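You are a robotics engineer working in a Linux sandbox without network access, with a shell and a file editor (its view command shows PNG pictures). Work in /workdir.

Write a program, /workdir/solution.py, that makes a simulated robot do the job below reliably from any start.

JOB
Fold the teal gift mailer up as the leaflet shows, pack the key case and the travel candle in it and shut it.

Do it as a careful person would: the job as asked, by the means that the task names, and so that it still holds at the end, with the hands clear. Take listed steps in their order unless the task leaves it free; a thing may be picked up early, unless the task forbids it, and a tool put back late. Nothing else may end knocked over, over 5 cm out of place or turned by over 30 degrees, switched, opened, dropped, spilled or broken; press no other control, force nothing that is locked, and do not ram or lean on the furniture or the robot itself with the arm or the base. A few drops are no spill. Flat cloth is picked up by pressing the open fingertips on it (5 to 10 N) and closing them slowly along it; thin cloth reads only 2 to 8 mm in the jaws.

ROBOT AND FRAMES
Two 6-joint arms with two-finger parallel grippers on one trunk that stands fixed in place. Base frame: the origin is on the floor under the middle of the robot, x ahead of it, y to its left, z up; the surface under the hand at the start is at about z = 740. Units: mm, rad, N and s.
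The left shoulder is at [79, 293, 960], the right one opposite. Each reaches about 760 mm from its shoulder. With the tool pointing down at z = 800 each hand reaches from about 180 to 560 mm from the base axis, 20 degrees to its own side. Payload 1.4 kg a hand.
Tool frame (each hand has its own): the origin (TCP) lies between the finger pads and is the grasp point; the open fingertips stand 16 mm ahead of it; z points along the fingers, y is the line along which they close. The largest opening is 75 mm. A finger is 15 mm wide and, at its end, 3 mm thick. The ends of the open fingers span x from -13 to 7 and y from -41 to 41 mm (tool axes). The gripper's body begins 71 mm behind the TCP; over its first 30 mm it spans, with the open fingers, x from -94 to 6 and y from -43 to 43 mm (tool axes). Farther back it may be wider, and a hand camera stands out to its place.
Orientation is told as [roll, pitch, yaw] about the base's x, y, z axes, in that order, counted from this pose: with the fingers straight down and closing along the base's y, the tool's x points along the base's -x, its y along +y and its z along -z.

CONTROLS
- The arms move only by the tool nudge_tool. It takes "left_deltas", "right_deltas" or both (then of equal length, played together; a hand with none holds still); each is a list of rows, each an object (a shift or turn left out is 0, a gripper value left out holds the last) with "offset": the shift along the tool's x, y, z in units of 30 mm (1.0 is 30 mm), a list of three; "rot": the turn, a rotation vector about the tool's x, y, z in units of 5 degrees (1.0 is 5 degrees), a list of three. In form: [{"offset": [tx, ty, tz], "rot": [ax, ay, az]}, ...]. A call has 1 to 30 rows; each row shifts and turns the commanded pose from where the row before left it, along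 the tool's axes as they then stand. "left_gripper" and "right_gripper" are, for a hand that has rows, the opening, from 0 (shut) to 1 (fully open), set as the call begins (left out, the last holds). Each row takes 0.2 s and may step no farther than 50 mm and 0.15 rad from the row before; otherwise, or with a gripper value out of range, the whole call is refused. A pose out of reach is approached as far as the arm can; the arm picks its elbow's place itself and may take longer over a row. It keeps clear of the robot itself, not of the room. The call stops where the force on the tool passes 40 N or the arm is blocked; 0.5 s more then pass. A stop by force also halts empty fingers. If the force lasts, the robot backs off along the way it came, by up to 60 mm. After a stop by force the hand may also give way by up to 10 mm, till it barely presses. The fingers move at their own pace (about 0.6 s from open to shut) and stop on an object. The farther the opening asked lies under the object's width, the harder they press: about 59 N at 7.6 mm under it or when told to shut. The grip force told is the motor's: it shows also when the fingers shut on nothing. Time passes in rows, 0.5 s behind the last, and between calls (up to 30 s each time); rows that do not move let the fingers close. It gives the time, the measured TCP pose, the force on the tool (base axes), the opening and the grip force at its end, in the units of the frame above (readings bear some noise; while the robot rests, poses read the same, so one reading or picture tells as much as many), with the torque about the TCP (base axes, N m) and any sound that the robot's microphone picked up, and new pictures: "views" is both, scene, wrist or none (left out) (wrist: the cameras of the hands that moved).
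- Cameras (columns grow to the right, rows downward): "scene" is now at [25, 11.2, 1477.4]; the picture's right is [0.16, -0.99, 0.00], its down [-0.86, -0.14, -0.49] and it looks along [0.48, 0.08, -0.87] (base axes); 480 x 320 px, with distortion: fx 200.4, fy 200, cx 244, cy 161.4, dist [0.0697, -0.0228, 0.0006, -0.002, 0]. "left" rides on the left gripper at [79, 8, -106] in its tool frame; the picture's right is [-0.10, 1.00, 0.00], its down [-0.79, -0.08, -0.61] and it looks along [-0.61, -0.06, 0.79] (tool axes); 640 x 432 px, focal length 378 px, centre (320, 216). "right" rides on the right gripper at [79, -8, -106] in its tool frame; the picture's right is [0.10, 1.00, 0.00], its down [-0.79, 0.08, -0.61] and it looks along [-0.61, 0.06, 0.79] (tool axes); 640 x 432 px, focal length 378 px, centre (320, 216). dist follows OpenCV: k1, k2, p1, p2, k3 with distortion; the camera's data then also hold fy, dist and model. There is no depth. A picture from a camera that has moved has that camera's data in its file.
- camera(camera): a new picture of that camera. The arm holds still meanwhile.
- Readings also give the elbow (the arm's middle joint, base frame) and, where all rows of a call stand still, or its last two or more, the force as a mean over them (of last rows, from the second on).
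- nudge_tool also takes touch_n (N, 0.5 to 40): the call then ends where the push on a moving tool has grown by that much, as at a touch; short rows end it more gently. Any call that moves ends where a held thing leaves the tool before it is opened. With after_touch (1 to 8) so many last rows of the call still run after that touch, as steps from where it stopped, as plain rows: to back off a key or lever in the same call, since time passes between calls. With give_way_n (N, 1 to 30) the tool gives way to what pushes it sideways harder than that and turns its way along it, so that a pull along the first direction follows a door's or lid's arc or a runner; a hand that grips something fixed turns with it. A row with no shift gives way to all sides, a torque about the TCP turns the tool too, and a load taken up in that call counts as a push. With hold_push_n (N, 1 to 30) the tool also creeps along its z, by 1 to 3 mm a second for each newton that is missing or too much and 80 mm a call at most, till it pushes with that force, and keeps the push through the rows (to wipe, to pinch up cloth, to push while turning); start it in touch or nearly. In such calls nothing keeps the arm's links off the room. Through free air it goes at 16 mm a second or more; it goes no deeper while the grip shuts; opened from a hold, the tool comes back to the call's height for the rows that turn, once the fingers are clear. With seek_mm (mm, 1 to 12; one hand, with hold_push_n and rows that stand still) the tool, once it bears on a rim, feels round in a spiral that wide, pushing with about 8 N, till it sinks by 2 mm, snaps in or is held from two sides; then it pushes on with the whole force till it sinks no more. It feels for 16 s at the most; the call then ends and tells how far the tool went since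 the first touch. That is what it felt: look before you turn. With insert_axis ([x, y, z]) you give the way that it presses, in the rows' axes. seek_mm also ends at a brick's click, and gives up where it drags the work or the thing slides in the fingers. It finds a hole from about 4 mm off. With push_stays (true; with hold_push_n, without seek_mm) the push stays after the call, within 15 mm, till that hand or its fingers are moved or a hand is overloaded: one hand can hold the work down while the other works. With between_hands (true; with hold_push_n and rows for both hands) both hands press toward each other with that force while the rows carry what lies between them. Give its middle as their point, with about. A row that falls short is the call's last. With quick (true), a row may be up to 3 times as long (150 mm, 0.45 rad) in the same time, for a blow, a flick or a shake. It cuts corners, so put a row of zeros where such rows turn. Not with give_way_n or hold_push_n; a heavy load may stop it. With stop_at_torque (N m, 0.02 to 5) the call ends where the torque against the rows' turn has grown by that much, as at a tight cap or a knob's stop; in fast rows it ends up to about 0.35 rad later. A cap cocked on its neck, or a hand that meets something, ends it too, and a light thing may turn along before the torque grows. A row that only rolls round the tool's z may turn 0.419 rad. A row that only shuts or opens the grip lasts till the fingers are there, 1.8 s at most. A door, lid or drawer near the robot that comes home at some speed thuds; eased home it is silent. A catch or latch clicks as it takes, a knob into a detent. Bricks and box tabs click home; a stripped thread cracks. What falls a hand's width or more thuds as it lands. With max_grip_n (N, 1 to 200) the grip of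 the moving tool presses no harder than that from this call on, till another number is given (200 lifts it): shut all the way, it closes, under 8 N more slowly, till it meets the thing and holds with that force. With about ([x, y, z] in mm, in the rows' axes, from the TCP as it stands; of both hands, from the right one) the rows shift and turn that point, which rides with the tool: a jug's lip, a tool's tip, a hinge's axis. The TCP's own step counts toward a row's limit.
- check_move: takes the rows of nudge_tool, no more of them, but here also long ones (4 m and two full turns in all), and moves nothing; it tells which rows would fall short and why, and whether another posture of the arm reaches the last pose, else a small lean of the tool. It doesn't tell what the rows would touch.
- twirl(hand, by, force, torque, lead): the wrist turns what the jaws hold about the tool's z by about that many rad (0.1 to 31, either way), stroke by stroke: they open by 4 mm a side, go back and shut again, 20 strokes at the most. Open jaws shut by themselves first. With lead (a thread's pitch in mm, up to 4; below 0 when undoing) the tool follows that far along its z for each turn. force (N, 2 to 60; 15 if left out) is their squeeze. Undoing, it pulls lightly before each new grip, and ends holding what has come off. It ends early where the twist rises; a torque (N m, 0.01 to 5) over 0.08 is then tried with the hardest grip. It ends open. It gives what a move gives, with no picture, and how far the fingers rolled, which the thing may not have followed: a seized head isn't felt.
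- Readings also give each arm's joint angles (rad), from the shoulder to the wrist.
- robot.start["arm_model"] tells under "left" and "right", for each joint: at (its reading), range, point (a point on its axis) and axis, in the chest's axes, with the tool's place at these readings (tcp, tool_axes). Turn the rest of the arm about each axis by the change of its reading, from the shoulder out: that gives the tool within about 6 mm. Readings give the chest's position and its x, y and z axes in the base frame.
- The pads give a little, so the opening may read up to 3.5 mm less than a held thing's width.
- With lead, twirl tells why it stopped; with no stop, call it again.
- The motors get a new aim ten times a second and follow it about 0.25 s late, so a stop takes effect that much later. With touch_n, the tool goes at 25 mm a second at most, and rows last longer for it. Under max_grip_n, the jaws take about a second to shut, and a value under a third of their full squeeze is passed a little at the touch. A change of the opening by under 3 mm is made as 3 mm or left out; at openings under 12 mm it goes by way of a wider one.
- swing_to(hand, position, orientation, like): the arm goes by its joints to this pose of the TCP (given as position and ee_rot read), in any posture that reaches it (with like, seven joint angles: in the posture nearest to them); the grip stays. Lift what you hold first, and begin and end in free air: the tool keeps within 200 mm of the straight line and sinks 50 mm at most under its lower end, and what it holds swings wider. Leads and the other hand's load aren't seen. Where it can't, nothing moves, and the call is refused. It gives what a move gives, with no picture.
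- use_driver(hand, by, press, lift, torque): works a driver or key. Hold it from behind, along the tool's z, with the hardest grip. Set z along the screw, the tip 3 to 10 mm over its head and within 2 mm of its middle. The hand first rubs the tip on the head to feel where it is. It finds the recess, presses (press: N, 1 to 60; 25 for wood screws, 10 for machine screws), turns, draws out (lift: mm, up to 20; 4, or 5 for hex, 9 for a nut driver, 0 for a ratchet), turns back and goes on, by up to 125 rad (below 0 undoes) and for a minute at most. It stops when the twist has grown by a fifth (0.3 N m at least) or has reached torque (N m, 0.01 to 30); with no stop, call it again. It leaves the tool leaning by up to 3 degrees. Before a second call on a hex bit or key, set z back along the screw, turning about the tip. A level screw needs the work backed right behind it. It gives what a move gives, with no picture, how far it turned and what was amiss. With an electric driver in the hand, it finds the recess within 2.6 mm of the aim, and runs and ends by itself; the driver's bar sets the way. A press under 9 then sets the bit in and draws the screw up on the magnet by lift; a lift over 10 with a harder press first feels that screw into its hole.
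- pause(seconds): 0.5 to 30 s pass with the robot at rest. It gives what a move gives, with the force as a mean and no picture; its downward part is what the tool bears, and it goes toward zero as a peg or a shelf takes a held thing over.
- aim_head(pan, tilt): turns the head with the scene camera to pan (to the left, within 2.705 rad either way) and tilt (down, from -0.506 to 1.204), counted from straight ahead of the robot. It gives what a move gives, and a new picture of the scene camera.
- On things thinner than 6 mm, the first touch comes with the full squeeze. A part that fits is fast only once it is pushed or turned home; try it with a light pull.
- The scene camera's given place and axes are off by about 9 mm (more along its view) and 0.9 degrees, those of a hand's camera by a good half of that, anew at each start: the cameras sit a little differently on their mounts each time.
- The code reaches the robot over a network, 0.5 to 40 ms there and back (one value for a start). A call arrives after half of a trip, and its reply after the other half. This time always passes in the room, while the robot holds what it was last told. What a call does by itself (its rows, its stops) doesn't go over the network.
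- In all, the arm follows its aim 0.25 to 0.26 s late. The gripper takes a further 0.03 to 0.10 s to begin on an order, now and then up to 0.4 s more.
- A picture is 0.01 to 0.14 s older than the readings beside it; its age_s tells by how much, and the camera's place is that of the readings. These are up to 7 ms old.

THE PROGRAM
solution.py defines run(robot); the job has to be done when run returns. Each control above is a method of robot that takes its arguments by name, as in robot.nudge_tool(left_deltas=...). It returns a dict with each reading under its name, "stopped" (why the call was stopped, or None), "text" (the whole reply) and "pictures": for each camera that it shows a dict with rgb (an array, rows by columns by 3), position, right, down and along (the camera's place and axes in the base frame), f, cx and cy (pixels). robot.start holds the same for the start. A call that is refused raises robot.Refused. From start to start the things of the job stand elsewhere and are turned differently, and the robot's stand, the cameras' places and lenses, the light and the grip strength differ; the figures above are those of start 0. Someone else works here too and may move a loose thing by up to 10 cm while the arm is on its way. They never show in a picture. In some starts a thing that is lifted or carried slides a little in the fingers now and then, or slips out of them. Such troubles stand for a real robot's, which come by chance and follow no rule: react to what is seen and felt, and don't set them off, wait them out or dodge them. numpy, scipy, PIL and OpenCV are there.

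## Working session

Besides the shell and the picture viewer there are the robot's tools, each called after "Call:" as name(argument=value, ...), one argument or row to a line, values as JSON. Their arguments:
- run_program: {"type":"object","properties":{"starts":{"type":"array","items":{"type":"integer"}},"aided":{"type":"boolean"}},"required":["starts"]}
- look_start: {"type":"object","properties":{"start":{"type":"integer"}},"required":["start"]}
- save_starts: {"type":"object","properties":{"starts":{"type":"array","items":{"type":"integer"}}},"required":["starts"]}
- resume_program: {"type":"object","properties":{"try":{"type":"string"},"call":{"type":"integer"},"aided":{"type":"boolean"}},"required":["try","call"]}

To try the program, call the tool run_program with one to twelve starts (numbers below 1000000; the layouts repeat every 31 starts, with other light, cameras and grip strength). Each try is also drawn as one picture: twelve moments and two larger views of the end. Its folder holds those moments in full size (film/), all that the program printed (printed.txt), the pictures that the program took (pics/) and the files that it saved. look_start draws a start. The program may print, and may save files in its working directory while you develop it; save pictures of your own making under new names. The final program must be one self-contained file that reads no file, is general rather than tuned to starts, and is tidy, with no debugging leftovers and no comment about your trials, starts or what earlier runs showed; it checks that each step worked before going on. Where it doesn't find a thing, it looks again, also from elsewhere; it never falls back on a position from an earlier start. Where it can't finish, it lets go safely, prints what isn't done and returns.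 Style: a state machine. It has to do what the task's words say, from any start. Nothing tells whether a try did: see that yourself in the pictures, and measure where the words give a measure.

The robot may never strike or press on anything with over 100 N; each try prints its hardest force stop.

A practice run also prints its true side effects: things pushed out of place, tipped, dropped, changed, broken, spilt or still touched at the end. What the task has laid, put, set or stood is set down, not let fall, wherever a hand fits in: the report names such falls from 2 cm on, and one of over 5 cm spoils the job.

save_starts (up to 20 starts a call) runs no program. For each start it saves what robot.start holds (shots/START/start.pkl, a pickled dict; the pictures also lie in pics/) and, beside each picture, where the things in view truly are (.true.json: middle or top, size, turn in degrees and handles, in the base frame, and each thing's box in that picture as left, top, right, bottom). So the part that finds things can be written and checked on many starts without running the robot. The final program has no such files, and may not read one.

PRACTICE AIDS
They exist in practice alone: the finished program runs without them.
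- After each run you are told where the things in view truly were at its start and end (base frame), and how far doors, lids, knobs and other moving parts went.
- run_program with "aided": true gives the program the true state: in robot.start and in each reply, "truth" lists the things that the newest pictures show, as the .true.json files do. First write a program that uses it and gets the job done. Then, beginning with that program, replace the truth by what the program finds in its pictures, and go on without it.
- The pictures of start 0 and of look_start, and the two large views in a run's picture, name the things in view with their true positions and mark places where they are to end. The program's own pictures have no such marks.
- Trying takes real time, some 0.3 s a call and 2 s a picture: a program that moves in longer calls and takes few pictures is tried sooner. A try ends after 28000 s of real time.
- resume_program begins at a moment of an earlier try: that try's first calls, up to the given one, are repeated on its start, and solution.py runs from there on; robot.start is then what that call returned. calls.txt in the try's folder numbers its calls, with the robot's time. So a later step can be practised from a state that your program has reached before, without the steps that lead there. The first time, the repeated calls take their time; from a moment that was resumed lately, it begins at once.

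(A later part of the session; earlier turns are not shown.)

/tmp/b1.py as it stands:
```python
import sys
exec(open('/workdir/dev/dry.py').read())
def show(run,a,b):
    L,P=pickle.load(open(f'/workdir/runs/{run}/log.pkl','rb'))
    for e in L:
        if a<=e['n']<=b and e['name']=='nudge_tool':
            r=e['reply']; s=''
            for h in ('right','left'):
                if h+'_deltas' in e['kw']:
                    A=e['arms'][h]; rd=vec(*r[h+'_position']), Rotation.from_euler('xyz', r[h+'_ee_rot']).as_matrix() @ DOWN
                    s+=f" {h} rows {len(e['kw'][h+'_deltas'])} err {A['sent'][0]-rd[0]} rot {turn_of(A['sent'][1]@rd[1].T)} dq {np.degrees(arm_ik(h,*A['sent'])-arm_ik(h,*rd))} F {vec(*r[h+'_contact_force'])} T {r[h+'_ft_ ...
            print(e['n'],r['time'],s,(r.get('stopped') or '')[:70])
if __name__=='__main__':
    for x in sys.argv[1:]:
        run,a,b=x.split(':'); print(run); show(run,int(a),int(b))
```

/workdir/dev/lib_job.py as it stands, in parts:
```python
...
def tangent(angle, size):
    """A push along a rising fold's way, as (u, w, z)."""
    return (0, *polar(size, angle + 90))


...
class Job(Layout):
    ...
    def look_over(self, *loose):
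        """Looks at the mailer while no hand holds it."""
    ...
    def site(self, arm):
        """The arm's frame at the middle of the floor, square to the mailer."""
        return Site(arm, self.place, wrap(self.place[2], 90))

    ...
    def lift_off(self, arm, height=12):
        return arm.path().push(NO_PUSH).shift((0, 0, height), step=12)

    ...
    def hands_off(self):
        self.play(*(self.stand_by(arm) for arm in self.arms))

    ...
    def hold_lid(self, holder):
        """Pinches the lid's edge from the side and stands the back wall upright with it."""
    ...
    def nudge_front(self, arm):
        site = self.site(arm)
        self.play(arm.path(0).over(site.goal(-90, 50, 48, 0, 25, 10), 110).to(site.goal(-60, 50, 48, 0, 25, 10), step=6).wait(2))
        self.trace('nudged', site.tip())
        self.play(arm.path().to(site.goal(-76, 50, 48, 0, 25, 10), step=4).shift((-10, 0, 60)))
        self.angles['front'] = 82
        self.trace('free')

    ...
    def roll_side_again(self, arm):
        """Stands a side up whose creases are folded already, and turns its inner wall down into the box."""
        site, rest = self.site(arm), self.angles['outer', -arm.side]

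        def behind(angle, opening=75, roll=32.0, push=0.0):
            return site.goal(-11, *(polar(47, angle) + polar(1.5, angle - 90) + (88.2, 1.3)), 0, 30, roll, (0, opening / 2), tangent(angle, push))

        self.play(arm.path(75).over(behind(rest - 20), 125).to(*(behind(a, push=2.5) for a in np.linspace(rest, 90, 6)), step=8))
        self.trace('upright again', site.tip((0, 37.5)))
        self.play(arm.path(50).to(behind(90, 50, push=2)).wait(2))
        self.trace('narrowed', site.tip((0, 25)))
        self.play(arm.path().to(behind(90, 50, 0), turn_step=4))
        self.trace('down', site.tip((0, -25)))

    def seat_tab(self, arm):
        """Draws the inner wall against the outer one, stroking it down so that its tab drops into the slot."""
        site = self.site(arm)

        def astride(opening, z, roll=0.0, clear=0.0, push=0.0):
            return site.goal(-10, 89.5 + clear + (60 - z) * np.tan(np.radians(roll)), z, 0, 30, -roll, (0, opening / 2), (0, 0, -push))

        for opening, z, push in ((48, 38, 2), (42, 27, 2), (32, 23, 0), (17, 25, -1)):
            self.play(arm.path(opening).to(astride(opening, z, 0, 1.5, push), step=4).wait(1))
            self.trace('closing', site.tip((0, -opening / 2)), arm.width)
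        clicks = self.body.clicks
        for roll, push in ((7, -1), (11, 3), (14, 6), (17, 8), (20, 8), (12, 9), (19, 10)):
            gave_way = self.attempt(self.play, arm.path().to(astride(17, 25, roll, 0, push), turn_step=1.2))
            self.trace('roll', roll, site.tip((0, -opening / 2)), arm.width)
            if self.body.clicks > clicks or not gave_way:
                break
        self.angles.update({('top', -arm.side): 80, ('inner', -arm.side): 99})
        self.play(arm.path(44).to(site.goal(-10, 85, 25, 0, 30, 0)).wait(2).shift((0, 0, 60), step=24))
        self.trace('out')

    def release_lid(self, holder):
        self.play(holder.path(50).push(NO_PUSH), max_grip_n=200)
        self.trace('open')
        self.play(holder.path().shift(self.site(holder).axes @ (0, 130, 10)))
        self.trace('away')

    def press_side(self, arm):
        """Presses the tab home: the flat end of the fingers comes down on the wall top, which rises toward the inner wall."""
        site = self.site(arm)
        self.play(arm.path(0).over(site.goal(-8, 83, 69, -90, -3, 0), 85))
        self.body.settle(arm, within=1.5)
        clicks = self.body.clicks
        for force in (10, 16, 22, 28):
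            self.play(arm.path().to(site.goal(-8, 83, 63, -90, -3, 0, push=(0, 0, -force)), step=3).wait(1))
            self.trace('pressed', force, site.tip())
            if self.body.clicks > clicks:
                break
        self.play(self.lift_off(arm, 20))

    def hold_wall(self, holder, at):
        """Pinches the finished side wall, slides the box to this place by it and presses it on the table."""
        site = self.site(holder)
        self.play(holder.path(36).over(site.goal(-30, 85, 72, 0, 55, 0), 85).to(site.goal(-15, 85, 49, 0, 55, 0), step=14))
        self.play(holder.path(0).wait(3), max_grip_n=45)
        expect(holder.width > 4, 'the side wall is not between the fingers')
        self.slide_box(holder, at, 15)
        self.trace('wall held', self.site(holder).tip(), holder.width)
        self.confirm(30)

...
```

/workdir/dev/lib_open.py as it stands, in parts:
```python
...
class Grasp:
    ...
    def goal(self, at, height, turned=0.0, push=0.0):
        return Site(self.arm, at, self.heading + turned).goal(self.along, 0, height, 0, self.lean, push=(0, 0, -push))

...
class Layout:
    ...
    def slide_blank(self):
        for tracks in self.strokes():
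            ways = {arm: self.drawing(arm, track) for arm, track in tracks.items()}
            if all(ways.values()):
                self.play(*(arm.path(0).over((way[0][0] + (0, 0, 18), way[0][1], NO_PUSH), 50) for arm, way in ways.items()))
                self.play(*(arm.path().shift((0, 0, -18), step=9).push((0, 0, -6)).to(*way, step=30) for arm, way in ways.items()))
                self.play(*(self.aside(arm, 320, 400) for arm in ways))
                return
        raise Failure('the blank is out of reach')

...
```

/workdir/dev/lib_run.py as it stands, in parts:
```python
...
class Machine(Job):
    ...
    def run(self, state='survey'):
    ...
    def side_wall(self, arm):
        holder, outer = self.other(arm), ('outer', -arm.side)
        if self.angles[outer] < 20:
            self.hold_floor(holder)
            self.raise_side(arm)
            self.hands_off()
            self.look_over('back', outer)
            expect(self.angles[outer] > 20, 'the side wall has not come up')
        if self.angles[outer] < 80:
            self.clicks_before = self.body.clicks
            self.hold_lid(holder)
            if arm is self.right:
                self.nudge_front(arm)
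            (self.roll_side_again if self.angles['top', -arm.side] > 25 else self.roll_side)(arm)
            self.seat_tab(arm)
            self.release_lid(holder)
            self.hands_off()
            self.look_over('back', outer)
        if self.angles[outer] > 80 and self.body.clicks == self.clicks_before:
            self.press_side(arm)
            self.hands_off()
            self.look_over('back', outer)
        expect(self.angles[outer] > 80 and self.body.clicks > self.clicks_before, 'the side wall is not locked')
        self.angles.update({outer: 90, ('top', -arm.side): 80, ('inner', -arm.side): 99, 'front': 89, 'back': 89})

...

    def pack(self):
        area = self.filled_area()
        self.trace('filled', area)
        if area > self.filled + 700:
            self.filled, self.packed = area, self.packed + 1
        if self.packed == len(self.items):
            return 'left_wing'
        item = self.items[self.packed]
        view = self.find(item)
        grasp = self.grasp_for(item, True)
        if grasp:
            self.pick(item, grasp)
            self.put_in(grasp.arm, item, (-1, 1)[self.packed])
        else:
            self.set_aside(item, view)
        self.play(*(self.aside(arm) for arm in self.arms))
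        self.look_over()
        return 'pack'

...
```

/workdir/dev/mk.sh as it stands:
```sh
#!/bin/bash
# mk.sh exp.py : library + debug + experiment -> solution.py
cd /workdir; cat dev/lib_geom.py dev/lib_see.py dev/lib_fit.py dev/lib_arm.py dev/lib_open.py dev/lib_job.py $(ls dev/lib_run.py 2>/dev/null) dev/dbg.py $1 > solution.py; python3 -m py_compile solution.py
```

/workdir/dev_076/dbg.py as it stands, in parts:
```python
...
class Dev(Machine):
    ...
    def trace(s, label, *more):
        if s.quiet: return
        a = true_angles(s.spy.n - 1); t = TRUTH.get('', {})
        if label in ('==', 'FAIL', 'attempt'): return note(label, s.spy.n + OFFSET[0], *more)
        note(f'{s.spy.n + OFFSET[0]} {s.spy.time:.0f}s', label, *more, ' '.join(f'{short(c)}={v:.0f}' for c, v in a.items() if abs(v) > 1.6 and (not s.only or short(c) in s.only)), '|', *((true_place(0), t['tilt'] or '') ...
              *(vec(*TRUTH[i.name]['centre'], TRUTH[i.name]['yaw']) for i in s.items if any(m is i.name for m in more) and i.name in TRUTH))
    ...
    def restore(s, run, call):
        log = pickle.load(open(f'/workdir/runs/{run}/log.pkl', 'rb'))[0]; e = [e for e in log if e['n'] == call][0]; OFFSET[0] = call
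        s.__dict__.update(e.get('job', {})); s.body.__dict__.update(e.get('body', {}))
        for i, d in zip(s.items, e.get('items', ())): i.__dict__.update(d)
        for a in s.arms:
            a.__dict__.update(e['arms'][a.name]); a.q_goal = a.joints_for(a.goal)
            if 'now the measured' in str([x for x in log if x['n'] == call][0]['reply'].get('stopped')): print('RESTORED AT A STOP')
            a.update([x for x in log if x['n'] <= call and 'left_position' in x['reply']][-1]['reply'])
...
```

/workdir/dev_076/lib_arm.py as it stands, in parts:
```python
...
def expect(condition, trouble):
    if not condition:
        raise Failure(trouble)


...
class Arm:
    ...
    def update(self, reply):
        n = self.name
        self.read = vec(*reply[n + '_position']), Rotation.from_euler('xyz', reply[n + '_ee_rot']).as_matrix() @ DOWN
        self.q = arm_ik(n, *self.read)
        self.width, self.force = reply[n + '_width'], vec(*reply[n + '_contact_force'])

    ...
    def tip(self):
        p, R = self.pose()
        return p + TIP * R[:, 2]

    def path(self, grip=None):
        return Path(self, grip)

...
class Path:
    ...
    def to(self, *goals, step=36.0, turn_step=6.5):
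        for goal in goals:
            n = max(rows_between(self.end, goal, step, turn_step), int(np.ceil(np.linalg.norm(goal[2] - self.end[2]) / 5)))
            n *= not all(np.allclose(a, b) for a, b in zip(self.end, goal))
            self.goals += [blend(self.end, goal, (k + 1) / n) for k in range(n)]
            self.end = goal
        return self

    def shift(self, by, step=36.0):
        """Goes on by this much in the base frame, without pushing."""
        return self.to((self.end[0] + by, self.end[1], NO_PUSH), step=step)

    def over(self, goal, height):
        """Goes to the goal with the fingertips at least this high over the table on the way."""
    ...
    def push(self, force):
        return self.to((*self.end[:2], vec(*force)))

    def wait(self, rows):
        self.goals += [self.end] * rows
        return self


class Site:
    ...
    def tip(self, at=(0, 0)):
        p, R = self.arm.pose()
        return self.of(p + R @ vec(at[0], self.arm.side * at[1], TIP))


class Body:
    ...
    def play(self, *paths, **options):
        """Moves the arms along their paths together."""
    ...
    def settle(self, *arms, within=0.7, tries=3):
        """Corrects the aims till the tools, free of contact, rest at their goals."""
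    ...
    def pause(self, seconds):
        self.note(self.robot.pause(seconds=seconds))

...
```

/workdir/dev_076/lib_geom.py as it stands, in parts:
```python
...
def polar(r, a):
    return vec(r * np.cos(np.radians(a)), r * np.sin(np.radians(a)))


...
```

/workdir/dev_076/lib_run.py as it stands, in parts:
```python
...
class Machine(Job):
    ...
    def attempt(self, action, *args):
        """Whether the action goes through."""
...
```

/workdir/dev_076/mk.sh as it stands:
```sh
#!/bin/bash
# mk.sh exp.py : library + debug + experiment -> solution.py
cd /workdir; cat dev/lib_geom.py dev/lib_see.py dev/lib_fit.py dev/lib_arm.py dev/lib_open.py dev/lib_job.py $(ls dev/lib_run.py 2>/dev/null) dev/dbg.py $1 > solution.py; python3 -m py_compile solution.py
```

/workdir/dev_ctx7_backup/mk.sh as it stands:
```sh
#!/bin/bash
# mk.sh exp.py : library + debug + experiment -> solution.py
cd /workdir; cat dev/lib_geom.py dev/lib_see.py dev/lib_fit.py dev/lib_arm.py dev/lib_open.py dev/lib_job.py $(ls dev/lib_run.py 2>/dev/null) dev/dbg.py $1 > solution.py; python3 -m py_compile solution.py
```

```bash
cd /workdir; python3 - <<'E'
s=open('dev/lib_job.py').read()
old=s[s.index("        clicks = self.body.clicks\n        for force in"):s.index("    def hold_wall(")]
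new='''        for force in (8, 16, 24):
            self.play(arm.path().to(site.goal(-8, 83, 62, -90, -3, 0, push=(0, 0, -force)), step=3).wait(1))
            self.trace('pressed', force, site.tip())
        self.play(self.lift_off(arm, 20))

'''
s=s.replace(old,new)
open('dev/lib_job.py','w').write(s)
r=open('dev/lib_run.py').read()
old=r[r.index("        if self.angles[outer] > 80 and self.body.clicks == self.clicks_before:"):r.index("    def pack(self):")]
new='''        expect(self.angles[outer] > 80, 'the side wall has sprung open')
        self.press_side(arm)
        self.hands_off()
        self.look_over('back', outer)
        expect(self.angles[outer] > 80 and self.body.clicks > self.clicks_before, 'the side wall is not locked')
        self.angles.update({outer: 90, ('top', -arm.side): 84, ('inner', -arm.side): 95, 'front': 89, 'back': 89})

    def right_wall(self):
        self.side_wall(self.right)
        return 'left_wall'

    def left_wall(self):
        self.side_wall(self.left)
        self.look_over(('outer', 1))
        return 'pack' if self.angles['outer', 1] > 80 else 'right_wall'

'''
r=r.replace(old,new)
open('dev/lib_run.py','w').write(r)
o=open('dev/lib_open.py').read()
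o=o.replace(".push((0, 0, -6)).to(*way, step=30)",".push((0, 0, -6)).to(*way, step=16)")
open('dev/lib_open.py','w').write(o)
E
cat > dev/x.py <<'E'
def experiment(j):
    j.restore('078_start23',183)
    j.only=('fr','ba','oR','tR','iR','oL','tL','iL')
    j.press_side(j.right)
    j.hands_off()
    j.look_over('back',('outer',1))
    j.body.pause(5); j.look_over()
E
dev/mk.sh dev/x.py
```

```text
(no output)
```

Call:
resume_program(
  try="runs/078_start23",
  call=183,
  aided=true,
)

```text
start 23: the program ran to its end; ended at 437 s after 12 calls; force stops 0; side effects: none; picture: runs/079_start23/film.png
truly, at the start (base frame, mm): teal gift mailer middle [513.0, -48.0, 741.0], turned 49.0 degrees; key case middle [422.0, 293.0, 748.0], turned -88.0 degrees; teal gift mailer inside top [510.0, -46.0, 743.0], turned 49.0 degrees; travel candle middle [692.0, -271.0, 749.0], turned 175.0 degrees; teal gift mailer tuck flap middle [335.0, 107.0, 741.0], turned to -0.0 degrees (shut 90.0, open 0.0); teal gift mailer lid middle [392.0, 57.0, 741.0], turned to -0.0 degrees (shut 90.0, open 0.0); teal gift mailer left lid wing middle [327.0, -17.0, 741.0], turned to 0.0 degrees (shut 90.0, open 0.0); teal gift mailer right lid wing middle [457.0, 131.0, 741.0], turned to 0.0 degrees (shut 90.0, open 0.0); teal gift mailer back wall middle [452.0, 5.0, 741.0], turned to -0.0 degrees (shut 90.0, open 0.0); teal gift mailer left back ear middle [382.0, -77.0, 741.0], turned to 0.0 degrees (shut 90.0, open 0.0); teal gift mailer right back ear middle [524.0, 85.0, 741.0], turned to 0.0 degrees (shut 90.0, open 0.0); teal gift mailer left outer wall middle [435.0, -137.0, 741.0], turned to -0.0 degrees (shut 90.0, open 0.0); teal gift mailer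 right outer wall middle [591.0, 40.0, 741.0], turned to -0.0 degrees (shut 90.0, open 0.0); teal gift mailer left wall top middle [413.0, -162.0, 741.0], turned to -0.0 degrees (shut 90.0, open 0.0); teal gift mailer right wall top middle [612.0, 65.0, 741.0], turned to -0.0 degrees (shut 90.0, open 0.0); teal gift mailer left inner wall middle [392.0, -186.0, 741.0], turned to -0.0 degrees (shut 90.0, open 0.0)
truly, at the end (base frame, mm): teal gift mailer middle [437.0, 1.0, 741.0], turned -90.0 degrees; key case middle [422.0, 293.0, 748.0], turned -88.0 degrees; teal gift mailer inside top [441.0, 1.0, 743.0], turned -90.0 degrees; travel candle middle [405.0, -392.0, 749.0], turned 174.0 degrees; teal gift mailer left inner wall middle [436.0, 184.0, 742.0], turned to 0.1 degrees (shut 90.0, open 0.0); teal gift mailer left wall top middle [437.0, 152.0, 742.0], turned to -0.0 degrees (shut 90.0, open 0.0); teal gift mailer left lid wing middle [489.0, 100.0, 851.0], turned to 1.2 degrees (shut 90.0, open 0.0); teal gift mailer right lid wing middle [490.0, -97.0, 851.0], turned to 0.2 degrees (shut 90.0, open 0.0); teal gift mailer right wall top middle [438.0, -84.0, 802.0], turned to 70.0 degrees (shut 90.0, open 0.0); teal gift mailer left front ear middle [404.0, 86.0, 772.0], turned to 90.8 degrees (shut 90.0, open 0.0); teal gift mailer right front ear middle [405.0, -84.0, 772.0], turned to 89.4 degrees (shut 90.0, open 0.0); teal gift mailer left outer wall middle [437.0, 119.0, 742.0], turned to 0.5 degrees (shut 90.0, open 0.0); teal gift mailer right outer wall middle [438.0, -87.0, 771.0], turned to 89.8 degrees (shut 90.0, open 0.0); teal gift mailer right inner wall middle [438.0, -80.0, 774.0], turned to 108.0 degrees (shut 90.0, open 0.0); teal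 gift mailer left back ear middle [467.0, 89.0, 770.0], turned to 84.4 degrees (shut 90.0, open 0.0); teal gift mailer right back ear middle [467.0, -84.0, 770.0], turned to 89.5 degrees (shut 90.0, open 0.0)
truly, parts that move: teal gift mailer tuck flap turns from 90 (shut) to 0 (open) degrees: -0 at the start, -0 to 1.7 on the way, 1.2 at the end; teal gift mailer lid turns from 90 (shut) to 0 (open) degrees: -0 at the start, -0.3 to 14.1 on the way, 1.3 at the end; teal gift mailer left lid wing turns from 90 (shut) to 0 (open) degrees: 0 at the start, -0.6 to 3 on the way, 1.2 at the end; teal gift mailer right lid wing turns from 90 (shut) to 0 (open) degrees: 0 at the start, 0 to 0.3 on the way, 0.2 at the end; teal gift mailer back wall turns from 90 (shut) to 0 (open) degrees: -0 at the start, -0 to 137.9 on the way, 89.1 at the end; teal gift mailer left back ear turns from 90 (shut) to 0 (open) degrees: 0 at the start, -1.1 to 145.3 on the way, 84.4 at the end; teal gift mailer right back ear turns from 90 (shut) to 0 (open) degrees: 0 at the start, -4.7 to 146.1 on the way, 89.5 at the end; teal gift mailer left outer wall turns from 90 (shut) to 0 (open) degrees: -0 at the start, -0 to 0.7 on the way, 0.5 at the end
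```

```bash
cd /workdir; cat runs/079_start23/trace.txt | cut -c1-200; grep -B14 -A22 'FAIL' runs/078_start2/trace.txt | sed -E 's/(fe|be|o|t|i)[LR]=[0-9]+ //g' | cut -c1-190; grep -B6 -A10 'FAIL' runs/078_start27/trace.txt | cut -c1-170
```

```text
188 423s pressed 8 [-6.5 82.3 63.4] fr=83 ba=89 oR=90 tR=70 iR=108 | [437.6   2.3 -89.7] 
189 424s pressed 16 [-7.1 82.7 61.9] fr=83 ba=89 oR=90 tR=71 iR=108 | [437.6   2.3 -89.7] 
190 425s pressed 24 [-9.1 83.5 59.5] fr=83 ba=89 oR=90 tR=71 iR=107 | [437.6   2.3 -89.7] 
193 431s fit [428.8   2.5 -89. ] 0.94 89 89 oR=90 tR=70 iR=108 | [437.3   1.3 -89.7] 
195 437s fit [428.8   2.5 -89. ] 0.94 oR=90 tR=70 iR=108 | [437.3   1.3 -89.7] 
212 462s roll 14 [-7.9 76.7 23.7] 17.60 fr=88 li=2 | [428.4   6.8 -89.8] 
213 463s roll 17 [-8.1 78.8 21.7] 18.00 fr=88 li=2 | [428.4   6.8 -89.8] 
   SOUND 214 heard: click
214 465s roll 20 [-7.9 79.3 20.6] 18.70 fr=88 li=2 | [428.4   6.8 -89.8] 
215 467s out | [427.7   6.3 -89.7] 
216 468s open | [427.7   6.3 -89.7] 
217 470s away fr=89 ba=90 | [427.6   6.5 -89.6] 
219 473s fit [422.5   5.2 -90.1] 0.97 90 88 | [427.7   6.3 -89.7] 
== 219 pack
220 473s filled 0 | [427.7   6.3 -89.7] 
221 473s item travel candle [ 376.5 -381.9    0. ] 0.53 | [427.7   6.3 -89.7]  [ 384. -380.  749. -115.]
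224 476s close look travel candle right 0.00 35 [ 378. -381.    0.] 0.77 fr=89 ba=90 | [427.6   6.3 -89.7]  [ 384. -380.  749. -115.]
228 479s last look travel candle [ 382.8 -379.5    0. ] 0.68 fr=89 ba=90 | [427.6   6.3 -89.7]  [ 384. -380.  749. -115.]
230 483s gripped [ 381.4 -380.3  746.7] 47.90 fr=89 ba=90 | [427.6   6.3 -89.7] 
FAIL 232 stopped in row 4 (right hand): the held thing left the tool; the commanded pose is now the measured one
== 236 pack
237 492s fit [422.5   5.2 -90.1] 0.96  | [428.   6. -90.] 
238 492s filled 0  | [428.   6. -90.] 
239 492s item travel candle [ 389.1 -335.1    0. ] 0.74  | [428.   6. -90.]  [ 395. -332.  749. -127.]
242 494s close look travel candle right 0.00 35 [ 390. -333.    0.] 0.76 fr=89 ba=90 | [427.6   6.3 -89.7]  [ 395. -332.  749. -127.]
247 498s last look travel candle [ 394.5 -333.     0. ] 0.68 fr=89 ba=90 | [427.6   6.3 -89.7]  [ 395. -332.  749. -127.]
249 502s gripped [ 394.1 -334.5  746.6] 48.20 fr=89 ba=90 | [427.6   6.3 -89.7] 
252 504s fit [422.5   5.3 -90.1] 0.97 fr=89 ba=90 | [427.6   6.3 -89.7] 
253 507s over box [  4.1  27.  100. ] fr=89 ba=90 | [427.6   6.3 -89.7] 
254 509s low [ 2.9 27.3 31.8] fr=89 ba=90 | [427.6   6.4 -89.7] 
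255 510s down [ 2.8 28.1  9.9] 48.20 fr=89 ba=90 | [427.6   6.4 -89.7] 
257 515s packed fr=89 ba=90 | [427.6   6.3 -89.7] 
259 518s fit [422.5   5.  -90. ] 0.97  | [428.   6. -90.] 
== 259 pack
260 518s filled 1784  | [428.   6. -90.] 
261 518s item key case [370.5 432.6 -81. ] 0.75  | [428.   6. -90.]  [373. 431. 748.  99.]
264 522s close look key case left 99.00 35 [369.9 434.7 -81. ] 0.81 fr=89 ba=90 | [427.7   6.3 -89.7]  [373. 431. 748.  99.]
267 524s last look key case [371.4 438.3 -78. ] 0.52 fr=89 ba=90 | [427.7   6.3 -89.7]  [373. 431. 748.  99.]
269 528s gripped [370.6 432.4 746.7] 42.50 fr=89 ba=90 | [427.7   6.3 -89.7] 
272 533s fit [422.5   5.1 -90.1] 0.97 fr=89 ba=90 | [427.7   6.3 -89.7] 
276 538s over box [  3.3  27.8 100.9] fr=89 ba=90 | [427.7   6.3 -89.7] 
279 541s low [ 4.8 27.1 32.4] fr=89 ba=90 | [427.7   6.3 -89.7] 
== 0 survey
4 4s mount [ 75.4   6.  -95.7] True  | [418.2  71.2  44.1] 
5 4s mount [  79.6   -8.8 -105.7] True  | [418.2  71.2  44.1] 
7 6s blank [435.   65.7  44.8] 0.97 0.73  | [417.9  71.   44.1] 
22 28s blank [434.9  65.6  44.8] 0.97 0.73  | [417.9  71.   44.1] 
22 28s calibrated [2, 3] [410.6  48.3  47.7] 10.30  | [417.9  71.   44.1] 
FAIL 22 the pictures of the blank do not agree
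== 24 survey
28 33s blank [434.9  65.7  44.8] 0.97 0.72  | [417.9  71.   44.1] 
43 56s blank [434.9  65.7  44.8] 0.97 0.73  | [418.  71.  44.] 
43 56s calibrated [3, 3] [416.   72.8  44.8] 0.96  | [418.  71.  44.] 
== 43 clear_table
44 56s item travel candle [ 543.9 -191.4    0. ] 0.73  | [418.  71.  44.]  [ 543. -194.  749.   22.]
45 56s item key case [489.  349.5   4.5] 0.84  | [418.  71.  44.]  [ 492.  348.  748. -175.]
48 60s close look travel candle right 0.00 30 [ 543.3 -195.3    0. ] 0.75  | [418.2  71.4  44.2]  [ 543. -194.  749.   22.]
52 63s last look travel candle [ 543.6 -194.4    0. ] 0.63  | [418.2  71.4  44.2]  [ 543. -194.  749.   22.]
54 67s gripped [ 545.9 -195.5  747. ] 47.60  | [418.2  71.4  44.2] 
```

```bash
cd /workdir; python3 - <<'E'
s=open('dev/lib_job.py').read()
s=s.replace('''    def seat_tab(self, arm):
        """Draws the inner wall against the outer one, stroking it down so that its tab drops into the slot."""
''','''    def straddle_side(self, arm):
        self.play(arm.path(48).over(self.site(arm).goal(-10, 96, 74, 0, 30, 0, (0, 24)), 90))
        self.body.settle(arm, within=1.5)

    def seat_tab(self, arm):
        """Draws the inner wall against the outer one, stroking it down so that its tab drops into the slot.
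        False if a stroke was stopped, which may pull the tab out again."""
''')
s=s.replace("gave_way = self.attempt(","smooth = self.attempt(").replace("or not gave_way:","or not smooth:")
s=s.replace('''.wait(2).shift((0, 0, 60), step=24))
        self.trace('out')
''','''.wait(2).shift((0, 0, 60), step=24))
        self.trace('out')
        return smooth
''')
open('dev/lib_job.py','w').write(s)
r=open('dev/lib_run.py').read()
old=r[r.index("        if self.angles[outer] < 80:\n"):r.index("        self.press_side(arm)")]
new='''        self.hold_lid(holder)
        if arm is self.right:
            self.nudge_front(arm)
        if self.angles[outer] > 80:
            self.straddle_side(arm)
        else:
            self.clicks_before = self.body.clicks
            (self.roll_side_again if self.angles['top', -arm.side] > 25 else self.roll_side)(arm)
        smooth = self.seat_tab(arm)
        self.release_lid(holder)
        self.hands_off()
        self.look_over('back', outer)
        expect(smooth and self.angles[outer] > 80, "the side wall's tab is not in its slot")
'''
r=r.replace(old,new)
open('dev/lib_run.py','w').write(r)
E
cat > dev/x.py <<'E'
def experiment(j):
    j.restore('078_start23',183)
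    j.only=('fr','ba','oR','tR','iR','oL','tL','iL')
    j.clicks_before=j.body.clicks-1
    j.right_wall()
    j.left_wall()
E
dev/mk.sh dev/x.py
```

```text
(no output)
```

Call:
resume_program(
  try="runs/078_start23",
  call=183,
  aided=true,
)

```text
start 23: the program ran to its end; ended at 461 s after 28 calls; force stops 0; side effects: none; picture: runs/080_start23/film.png
truly, at the start (base frame, mm): teal gift mailer middle [513.0, -48.0, 741.0], turned 49.0 degrees; key case middle [422.0, 293.0, 748.0], turned -88.0 degrees; teal gift mailer inside top [510.0, -46.0, 743.0], turned 49.0 degrees; travel candle middle [692.0, -271.0, 749.0], turned 175.0 degrees; teal gift mailer tuck flap middle [335.0, 107.0, 741.0], turned to -0.0 degrees (shut 90.0, open 0.0); teal gift mailer lid middle [392.0, 57.0, 741.0], turned to -0.0 degrees (shut 90.0, open 0.0); teal gift mailer left lid wing middle [327.0, -17.0, 741.0], turned to 0.0 degrees (shut 90.0, open 0.0); teal gift mailer right lid wing middle [457.0, 131.0, 741.0], turned to 0.0 degrees (shut 90.0, open 0.0); teal gift mailer back wall middle [452.0, 5.0, 741.0], turned to -0.0 degrees (shut 90.0, open 0.0); teal gift mailer left back ear middle [382.0, -77.0, 741.0], turned to 0.0 degrees (shut 90.0, open 0.0); teal gift mailer right back ear middle [524.0, 85.0, 741.0], turned to 0.0 degrees (shut 90.0, open 0.0); teal gift mailer left outer wall middle [435.0, -137.0, 741.0], turned to -0.0 degrees (shut 90.0, open 0.0); teal gift mailer right outer wall middle [591.0, 40.0, 741.0], turned to -0.0 degrees (shut 90.0, open 0.0); teal gift mailer left wall top middle [413.0, -162.0, 741.0], turned to -0.0 degrees (shut 90.0, open 0.0); teal gift mailer right wall top middle [612.0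, 65.0, 741.0], turned to -0.0 degrees (shut 90.0, open 0.0); teal gift mailer left inner wall middle [392.0, -186.0, 741.0], turned to -0.0 degrees (shut 90.0, open 0.0)
truly, at the end (base frame, mm): teal gift mailer middle [428.0, 8.0, 741.0], turned -91.0 degrees; key case middle [422.0, 293.0, 748.0], turned -88.0 degrees; teal gift mailer inside top [432.0, 7.0, 743.0], turned -91.0 degrees; travel candle middle [405.0, -392.0, 749.0], turned 174.0 degrees; teal gift mailer right inner wall middle [427.0, -123.0, 784.0], turned to 62.6 degrees (shut 90.0, open 0.0); teal gift mailer left inner wall middle [431.0, 190.0, 742.0], turned to 0.1 degrees (shut 90.0, open 0.0); teal gift mailer right wall top middle [426.0, -140.0, 759.0], turned to 51.5 degrees (shut 90.0, open 0.0); teal gift mailer left wall top middle [430.0, 158.0, 742.0], turned to 0.0 degrees (shut 90.0, open 0.0); teal gift mailer left lid wing middle [497.0, 105.0, 849.0], turned to 1.1 degrees (shut 90.0, open 0.0); teal gift mailer left front ear middle [396.0, 93.0, 773.0], turned to 90.7 degrees (shut 90.0, open 0.0); teal gift mailer left outer wall middle [430.0, 125.0, 742.0], turned to 0.5 degrees (shut 90.0, open 0.0); teal gift mailer right lid wing middle [495.0, -92.0, 849.0], turned to 0.2 degrees (shut 90.0, open 0.0); teal gift mailer right front ear middle [394.0, -79.0, 773.0], turned to 84.7 degrees (shut 90.0, open 0.0); teal gift mailer left back ear middle [463.0, 94.0, 773.0], turned to 84.3 degrees (shut 90.0, open 0.0); teal gift mailer right outer wall middle [427.0, -110.0, 748.0], turned to 13.6 degrees (shut 90.0, open 0.0); teal gift mailer right back ear middle [461.0, -80.0, 773.0], turned to 85.0 degrees (shut 90.0, open 0.0)
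truly, parts that move: teal gift mailer tuck flap turns from 90 (shut) to 0 (open) degrees: -0 at the start, -0 to 1.4 on the way, 1.3 at the end; teal gift mailer lid turns from 90 (shut) to 0 (open) degrees: -0 at the start, -0 to 1.2 on the way, 1.2 at the end; teal gift mailer left lid wing turns from 90 (shut) to 0 (open) degrees: 0 at the start, 0 to 1.2 on the way, 1.1 at the end; teal gift mailer right lid wing turns from 90 (shut) to 0 (open) degrees: 0 at the start, 0 to 0.2 on the way, 0.2 at the end; teal gift mailer back wall turns from 90 (shut) to 0 (open) degrees: -0 at the start, -0 to 89.7 on the way, 80.8 at the end; teal gift mailer left back ear turns from 90 (shut) to 0 (open) degrees: 0 at the start, 0 to 84.4 on the way, 84.3 at the end; teal gift mailer right back ear turns from 90 (shut) to 0 (open) degrees: 0 at the start, 0 to 91.2 on the way, 85 at the end; teal gift mailer left outer wall turns from 90 (shut) to 0 (open) degrees: -0 at the start, -0 to 0.7 on the way, 0.5 at the end
FAIL the side wall's tab is not in its slot
```

```bash
cd /workdir; cat runs/080_start23/trace.txt | cut -c1-170
```

```text
187 422s round lid [ 47.3  65.2 103. ] [ 49.7  67.  104.3] fr=83 ba=89 tR=70 | [437.6   4.5 -89.6] 
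188 426s pinched 2.20 fr=82 ba=90 tR=70 | [429.4   6.5 -90.4] 
189 427s lid held [46.5 66.3 99.1] fr=82 ba=90 tR=70 | [429.4   6.5 -90.4] 
190 430s nudged [-66.7  57.2  42.2] fr=90 ba=90 oR=90 tR=70 iR=108 | [429.4   6.3 -90.3] 
191 432s free fr=89 ba=90 oR=90 tR=70 iR=108 | [429.4   6.4 -90.3] 
196 438s closing [-13.7  69.9  33. ] 48.00 fr=85 ba=90 oR=21 tR=72 iR=68 | [429.3   6.8 -90.8] 
197 440s closing [-17.3  66.5  18.5] 42.00 fr=83 ba=90 oR=9 tR=80 iR=92 | [428.7   7.5 -90.6] 
198 441s closing [-13.9  68.9  18.2] 32.10 fr=83 ba=90 oR=10 tR=81 iR=96 | [429.3   7.5 -90.8] 
199 442s closing [-7.7 76.2 28.3] 17.20 fr=80 ba=90 oR=15 tR=73 iR=92 | [429.3   7.5 -90.8] 
200 444s roll 7 [-9.1 75.6 25.9] 17.20 fr=80 ba=90 oR=13 tR=72 iR=92 | [429.3   7.5 -90.8] 
201 445s roll 11 [-11.4  79.   19.4] 17.20 fr=81 ba=90 tR=72 iR=95 | [429.3   7.5 -90.8] 
202 446s roll 14 [-13.1  79.   13.8] 17.40 fr=86 ba=90 tR=72 iR=100 | [429.3   7.5 -90.8] 
203 447s roll 17 [-14.3  78.7   9.4] 17.20 fr=91 ba=90 tR=72 iR=105 | [428.7   7.5 -90.6] 
204 448s roll 20 [-14.3  79.    9.1] 17.40 fr=90 ba=90 tR=72 iR=104 | [428.7   7.5 -90.6] 
205 450s roll 12 [-15.   79.2   8.2] 17.20 fr=91 ba=90 tR=74 iR=107 | [428.6   7.5 -90.9] 
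206 452s roll 19 [-17.7  79.8   5.3] 17.20 fr=83 ba=90 tR=74 iR=107 | [428.3   7.5 -90.8] 
207 454s out ba=90 oR=14 tR=52 iR=63 | [428.2   7.3 -90.7] 
208 456s open ba=81 oR=14 tR=52 iR=63 | [428.2   7.3 -90.7] 
209 457s away fr=81 ba=81 oR=14 tR=52 iR=63 | [428.3   7.5 -90.8] 
211 460s fit [419.    8.1 -90.1] 0.93 80 3 oR=14 tR=52 iR=63 | [428.    7.7 -90.7] 
```

```bash
cd /workdir; python3 - <<'E'
s=open('dev/lib_job.py').read()
a=s.index("    def straddle_side("); b=s.index("    def seat_tab(")
s=s[:a]+s[b:]
old=s[s.index('        """Stands a side up whose creases'):s.index("        self.trace('upright again'")]
new='''        """Takes a side whose creases are folded already, whether it stands or has sprung open, and turns its inner wall into the box."""
        site, rest = self.site(arm), min(self.angles['outer', -arm.side], 50)

        def behind(angle, opening=75, roll=32.0, push=0.0, radius=47):
            w, z = polar(radius, angle) + polar(1.5, angle - 90) + (88.2, 1.3)
            return site.goal(-11, w, z, 0, 30, roll, (0, opening / 2), tangent(angle, push))

        self.play(arm.path(75).over(behind(rest - 20, radius=58), 125).to(behind(rest - 20))
                  .to(*(behind(a, push=2.5) for a in np.linspace(rest, 90, 6)), step=8))
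'''
s=s.replace(old,new)
open('dev/lib_job.py','w').write(s)
r=open('dev/lib_run.py').read()
old=r[r.index("        if self.angles[outer] > 80:\n            self.straddle"):r.index("        smooth = self.seat_tab")]
new='''        if self.angles[outer] < 80:
            self.clicks_before = self.body.clicks
        (self.roll_side_again if self.angles['top', -arm.side] > 25 else self.roll_side)(arm)
'''
r=r.replace(old,new)
open('dev/lib_run.py','w').write(r)
E
dev/mk.sh dev/x.py
```

```text
(no output)
```

Call:
resume_program(
  try="runs/078_start23",
  call=183,
  aided=true,
)

```text
start 23: the program ran to its end; ended at 471 s after 33 calls; force stops 0; side effects: gift flap is still touched; picture: runs/081_start23/film.png
truly, at the start (base frame, mm): teal gift mailer middle [513.0, -48.0, 741.0], turned 49.0 degrees; key case middle [422.0, 293.0, 748.0], turned -88.0 degrees; teal gift mailer inside top [510.0, -46.0, 743.0], turned 49.0 degrees; travel candle middle [692.0, -271.0, 749.0], turned 175.0 degrees; teal gift mailer tuck flap middle [335.0, 107.0, 741.0], turned to -0.0 degrees (shut 90.0, open 0.0); teal gift mailer lid middle [392.0, 57.0, 741.0], turned to -0.0 degrees (shut 90.0, open 0.0); teal gift mailer left lid wing middle [327.0, -17.0, 741.0], turned to 0.0 degrees (shut 90.0, open 0.0); teal gift mailer right lid wing middle [457.0, 131.0, 741.0], turned to 0.0 degrees (shut 90.0, open 0.0); teal gift mailer back wall middle [452.0, 5.0, 741.0], turned to -0.0 degrees (shut 90.0, open 0.0); teal gift mailer left back ear middle [382.0, -77.0, 741.0], turned to 0.0 degrees (shut 90.0, open 0.0); teal gift mailer right back ear middle [524.0, 85.0, 741.0], turned to 0.0 degrees (shut 90.0, open 0.0); teal gift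 mailer left outer wall middle [435.0, -137.0, 741.0], turned to -0.0 degrees (shut 90.0, open 0.0); teal gift mailer right outer wall middle [591.0, 40.0, 741.0], turned to -0.0 degrees (shut 90.0, open 0.0); teal gift mailer left wall top middle [413.0, -162.0, 741.0], turned to -0.0 degrees (shut 90.0, open 0.0); teal gift mailer right wall top middle [612.0, 65.0, 741.0], turned to -0.0 degrees (shut 90.0, open 0.0); teal gift mailer left inner wall middle [392.0, -186.0, 741.0], turned to -0.0 degrees (shut 90.0, open 0.0)
truly, at the end (base frame, mm): teal gift mailer middle [431.0, 5.0, 742.0], turned -90.0 degrees; key case middle [422.0, 293.0, 748.0], turned -88.0 degrees; teal gift mailer inside top [435.0, 5.0, 743.0], turned -90.0 degrees; teal gift mailer right wall top middle [431.0, -80.0, 801.0], turned to 84.2 degrees (shut 90.0, open 0.0); teal gift mailer right inner wall middle [431.0, -76.0, 773.0], turned to 95.1 degrees (shut 90.0, open 0.0); teal gift mailer right outer wall middle [431.0, -83.0, 771.0], turned to 89.5 degrees (shut 90.0, open 0.0); teal gift mailer right front ear middle [401.0, -80.0, 770.0], turned to 89.4 degrees (shut 90.0, open 0.0); teal gift mailer right back ear middle [460.0, -80.0, 770.0], turned to 89.4 degrees (shut 90.0, open 0.0); teal gift mailer right lid wing middle [483.0, -93.0, 851.0], turned to 0.2 degrees (shut 90.0, open 0.0); teal gift mailer lid middle [483.0, 5.0, 850.0], turned to -0.0 degrees (shut 90.0, open 0.0); teal gift mailer front wall middle [379.0, 5.0, 771.0], turned to 88.4 degrees (shut 90.0, open 0.0); teal gift mailer back wall middle [483.0, 5.0, 771.0], turned to 89.5 degrees (shut 90.0, open 0.0); teal gift mailer tuck flap middle [484.0, 5.0, 926.0], turned to 0.7 degrees (shut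 90.0, open 0.0); teal gift mailer left inner wall middle [431.0, 188.0, 743.0], turned to 0.1 degrees (shut 90.0, open 0.0); teal gift mailer left lid wing middle [483.0, 104.0, 851.0], turned to 0.7 degrees (shut 90.0, open 0.0); teal gift mailer left wall top middle [431.0, 156.0, 742.0], turned to 0.0 degrees (shut 90.0, open 0.0)
truly, parts that move: teal gift mailer tuck flap turns from 90 (shut) to 0 (open) degrees: -0 at the start, -0 to 1.4 on the way, 0.7 at the end; teal gift mailer lid turns from 90 (shut) to 0 (open) degrees: -0 at the start, -0 to 1.4 on the way, -0 at the end; teal gift mailer left lid wing turns from 90 (shut) to 0 (open) degrees: 0 at the start, 0 to 1.2 on the way, 0.7 at the end; teal gift mailer right lid wing turns from 90 (shut) to 0 (open) degrees: 0 at the start, 0 to 0.2 on the way, 0.2 at the end; teal gift mailer back wall turns from 90 (shut) to 0 (open) degrees: -0 at the start, -0 to 89.7 on the way, 89.5 at the end; teal gift mailer left back ear turns from 90 (shut) to 0 (open) degrees: 0 at the start, 0 to 84.4 on the way, 84.3 at the end; teal gift mailer right back ear turns from 90 (shut) to 0 (open) degrees: 0 at the start, 0 to 90.2 on the way, 89.4 at the end; teal gift mailer left outer wall turns from 90 (shut) to 0 (open) degrees: -0 at the start, -0 to 0.7 on the way, 0.7 at the end
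FAIL stopped in row 3 (right hand): the arm was blocked (forearm on something outside); the commanded pose is now the measured one
```

```bash
cd /workdir; cat runs/081_start23/trace.txt | cut -c1-150
```

```text
187 422s round lid [ 49.   64.3 104.2] [ 49.7  67.  104.3] fr=83 ba=89 tR=70 | [437.6   4.5 -89.6] 
188 426s pinched 2.20 fr=83 ba=90 tR=70 | [431.3   6.  -89.9] 
189 427s lid held [ 48.2  65.6 101.4] fr=83 ba=90 tR=70 | [431.3   6.  -89.9] 
190 430s nudged [-66.1  56.9  42.7] fr=88 ba=90 oR=90 tR=70 iR=108 | [431.3   5.8 -90.1] 
191 432s free fr=88 ba=90 oR=90 tR=70 iR=107 | [430.8   6.  -90. ] 
192 436s upright again [-11.3  88.4  49.5] fr=83 ba=90 oR=86 tR=52 iR=63 | [430.4   6.3 -90.3] 
193 437s narrowed [-13.2  91.6  46.3] fr=83 ba=89 oR=81 tR=52 iR=63 | [430.2   6.5 -90.6] 
194 439s down [-12.7  37.1  49.5] fr=86 ba=90 oR=87 tR=42 iR=75 | [430.4   6.5 -90.3] 
195 440s closing [-10.7  37.4  44.9] 47.30 fr=87 ba=90 oR=90 tR=35 iR=85 | [430.6   6.5 -90.4] 
196 442s closing [-15.8  52.8  21.5] 42.20 fr=86 ba=89 oR=88 tR=62 iR=92 | [430.6   6.5 -90.4] 
197 443s closing [-17.   62.5  14.8] 32.30 fr=83 ba=89 oR=89 tR=72 iR=94 | [430.8   6.5 -90.1] 
198 444s closing [-11.1  71.3  23.4] 17.40 fr=83 ba=90 oR=89 tR=73 iR=100 | [431.4   5.8 -89.6] 
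199 446s roll 7 [-9.2 73.  23. ] 16.90 fr=83 ba=90 oR=90 tR=70 iR=106 | [431.7   5.5 -89.2] 
200 448s roll 11 [-9.7 73.5 21.1] 17.40 fr=83 ba=90 oR=90 tR=69 iR=108 | [431.7   5.5 -89.2] 
201 449s roll 14 [-9.9 75.8 18.8] 17.60 fr=83 ba=90 oR=90 tR=75 iR=105 | [431.7   5.5 -89.2] 
202 450s roll 17 [-10.6  76.2  17.6] 18.70 fr=83 ba=90 oR=90 tR=77 iR=103 | [431.7   5.5 -89.2] 
203 451s roll 20 [-10.7  76.4  17.2] 19.80 fr=83 ba=90 oR=90 tR=79 iR=102 | [431.7   5.5 -89.2] 
204 453s roll 12 [-13.2  76.5  12.1] 17.20 fr=83 ba=90 oR=90 tR=79 iR=101 | [431.7   5.5 -89.2] 
   SOUND 205 heard: click
205 455s roll 19 [-14.5  76.8   9.5] 20.00 fr=83 ba=90 oR=90 tR=80 iR=101 | [431.3   5.8 -89.4] 
206 457s out ba=90 oR=90 tR=79 iR=100 | [430.2   6.1 -90.1] 
207 458s open ba=90 oR=90 tR=79 iR=100 | [430.2   6.1 -90.1] 
208 459s away fr=88 ba=90 oR=90 tR=79 iR=100 | [430.3   6.  -90.1] 
210 462s fit [420.7   7.6 -89.6] 0.96 89 88 oR=90 tR=79 iR=100 | [430.    6.3 -90. ] 
215 470s pressed 8 [-5.6 82.3 62.3] fr=88 ba=90 oR=90 tR=79 iR=100 | [430.7   5.  -89.9] 
```

```bash
cd /workdir; ls runs/081_start23/film; python3 /tmp/b1.py 081_start23:211:216 079_start23:184:190 | cut -c1-300
```

```text
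00_416s.png
01_416s.png
02_416s.png
03_416s.png
04_439s.png
05_439s.png
06_462s.png
07_462s.png
08_462s.png
09_462s.png
10_471s.png
11_471s.png
081_start23
211 466.2  right rows 14 err [-2.  -0.2 -5.8] rot [ 1.5  1.1 -0.5] dq [-0.5 -0.   1.1 -1.2 -1.8 -0.1] F [ 1.7 -0.2  3. ] T [0.04, 0.05, 0.02] w 0.0 g 39.4 
212 466.9  right rows 1 err [-0.4  0.1  5.2] rot [ 2.5  0.4 -1.4] dq [-0.9 -1.6  1.  -0.6 -2.2  0.5] F [5.2 4.3 0.5] T [0.06, -0.04, 0.02] w 0.0 g 39.7 
213 467.7  right rows 1 err [ 7.1  4.3 13.2] rot [ 3.8 -1.  -1.8] dq [-1.1 -1.9 -0.4 -0.7 -2.5  0.7] F [-0.5  0.9 -1.3] T [0.02, -0.09, 0.01] w 0.0 g 39.1 
214 468.4  right rows 1 err [4.1 2.6 8.6] rot [ 3.6 -0.8 -1.6] dq [-1.  -2.2  1.2 -1.8 -2.4  0.5] F [ 1.7  2.5 -0.1] T [-0.02, 0.02, 0.01] w 0.0 g 39.3 
215 469.8  right rows 4 err [-12.8  -5.5 -26.8] rot [ 0.7  4.2 -1.4] dq [-0.8  2.2  2.4 -1.7 -3.   0.5] F [0.3 0.9 9.2] T [0.14, -0.11, 0.02] w 0.0 g 39.0 
216 471.4  right rows 3 err [-23.4  -6.3 -50.1] rot [ 0.9  7.1 -1.5] dq [-0.8  4.8  3.6 -3.2 -5.   0.4] F [ 1.3 -0.2  1.1] T [-0.01, -0.07, -0.02] w 0.0 g 39.6 stopped in row 3 (right hand): the arm was blocked (forearm on somethi
079_start23
184 419.6  right rows 14 err [-1.7  0.  -6.6] rot [ 1.7  0.9 -0.2] dq [-0.6 -0.2  1.6 -1.7 -1.9 -0.4] F [0.9 0.6 1.5] T [0.04, 0.05, -0.03] w 0.0 g 41.4 
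185 420.3  right rows 1 err [-1.6 -1.8  3.3] rot [ 2.5  0.6 -0.9] dq [-1.  -1.8  1.9 -1.1 -2.3 -0.1] F [4.5 3.6 1.8] T [0.03, -0.08, -0.03] w 0.0 g 41.7 
186 421.1  right rows 1 err [-1.8 -3.5  5.7] rot [ 2.6  1.  -1.8] dq [-1.3 -1.8  1.3 -0.2 -2.7  0.4] F [-2.6 -0.8  0. ] T [0.11, -0.19, 0.06] w 0.0 g 41.6 
187 421.8  right rows 1 err [ 7.8  4.7 10. ] rot [ 4.  -1.2 -1.5] dq [-1.1 -1.8  0.1 -1.6 -2.5  0.5] F [-6.3 -2.3 -0.9] T [0.0, -0.04, 0.0] w 0.0 g 41.8 
188 423.1  right rows 4 err [-11.3  -5.1 -28. ] rot [ 1.4  4.  -1.6] dq [-1.1  2.2  2.5 -2.3 -3.5  0.4] F [ 4.1  4.3 13. ] T [0.07, -0.01, -0.04] w 0.0 g 41.7 
189 424.3  right rows 3 err [-20.8  -5.3 -47.9] rot [ 1.5  6.9 -1.7] dq [-1.1  4.7  3.  -3.1 -5.3  0.4] F [-2.4  0.3 18.3] T [0.01, -0.08, -0.01] w 0.0 g 41.3 
190 425.4  right rows 3 err [-30.   -5.9 -66.3] rot [ 1.9  9.5 -1.9] dq [-1.1  7.1  3.6 -4.1 -7.1  0.4] F [ 0.9  2.8 26.9] T [0.05, 0.03, 0.0] w 0.0 g 41.6 
```

View /workdir/runs/081_start23/film.png

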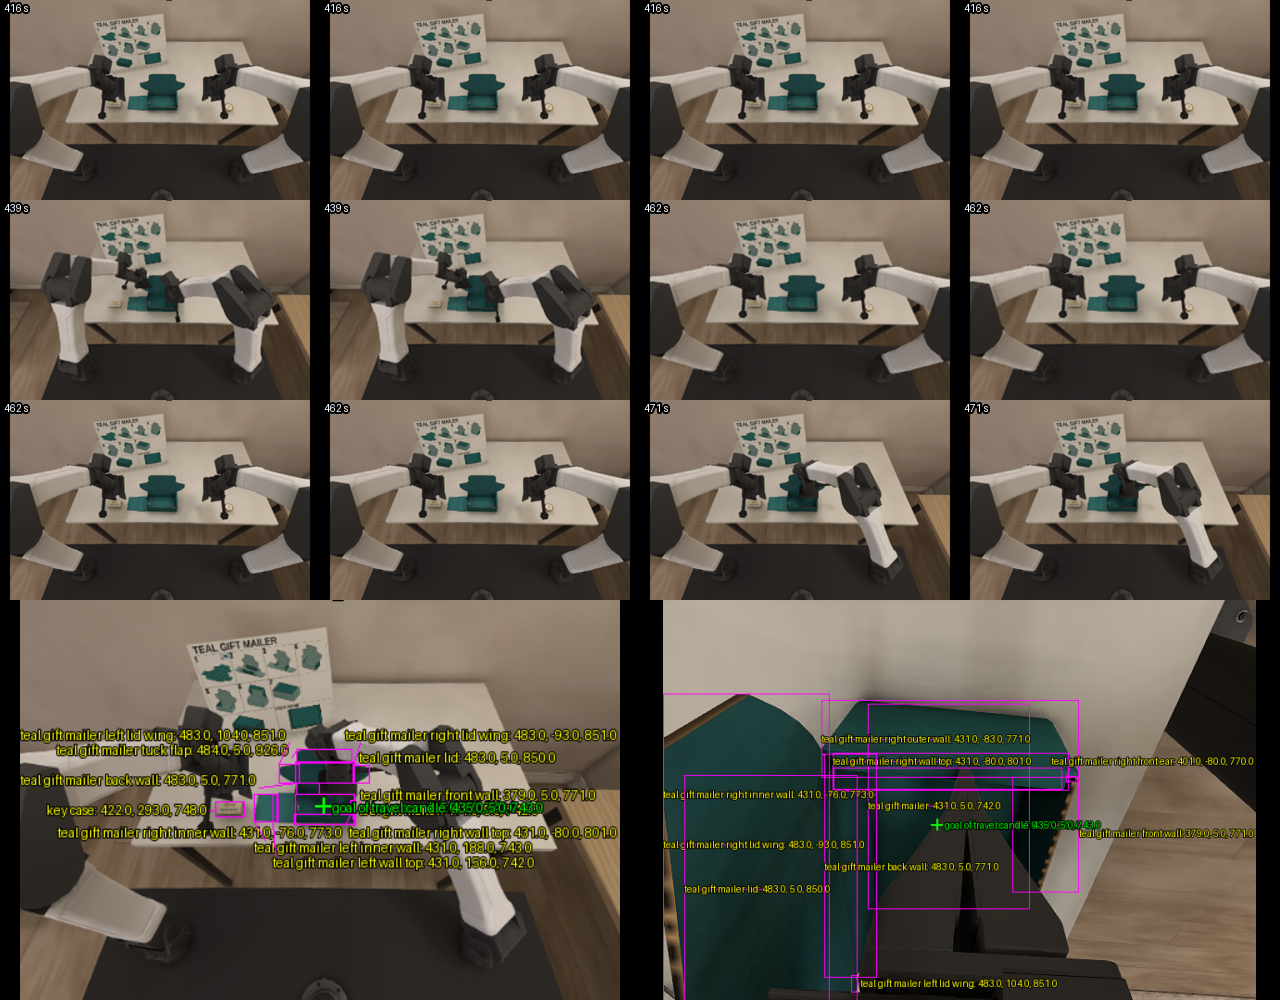

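```bash
cd /workdir; python3 - <<'E'
s=open('dev/lib_job.py').read()
s=s.replace("site.goal(-8, 83, 69, -90, -3, 0)","site.goal(-8, 83, 69, -90, -3, -12)").replace("site.goal(-8, 83, 62, -90, -3, 0,","site.goal(-8, 83, 62, -90, -3, -12,").replace("for force in (8, 16, 24):","for force in (8, 15, 21):")
open('dev/lib_job.py','w').write(s)
E
cat > dev/x.py <<'E'
def experiment(j):
    j.restore('081_start23',210)
    j.only=('fr','ba','oR','tR','iR','oL','tL','iL','li')
    j.press_side(j.right); j.hands_off(); j.look_over('back',('outer',1))
    j.angles.update({('outer',1): 90, ('top', 1): 84, ('inner', 1): 95, 'front': 89, 'back': 89})
    j.run('left_wall')
E
dev/mk.sh dev/x.py
```

```text
(no output)
```

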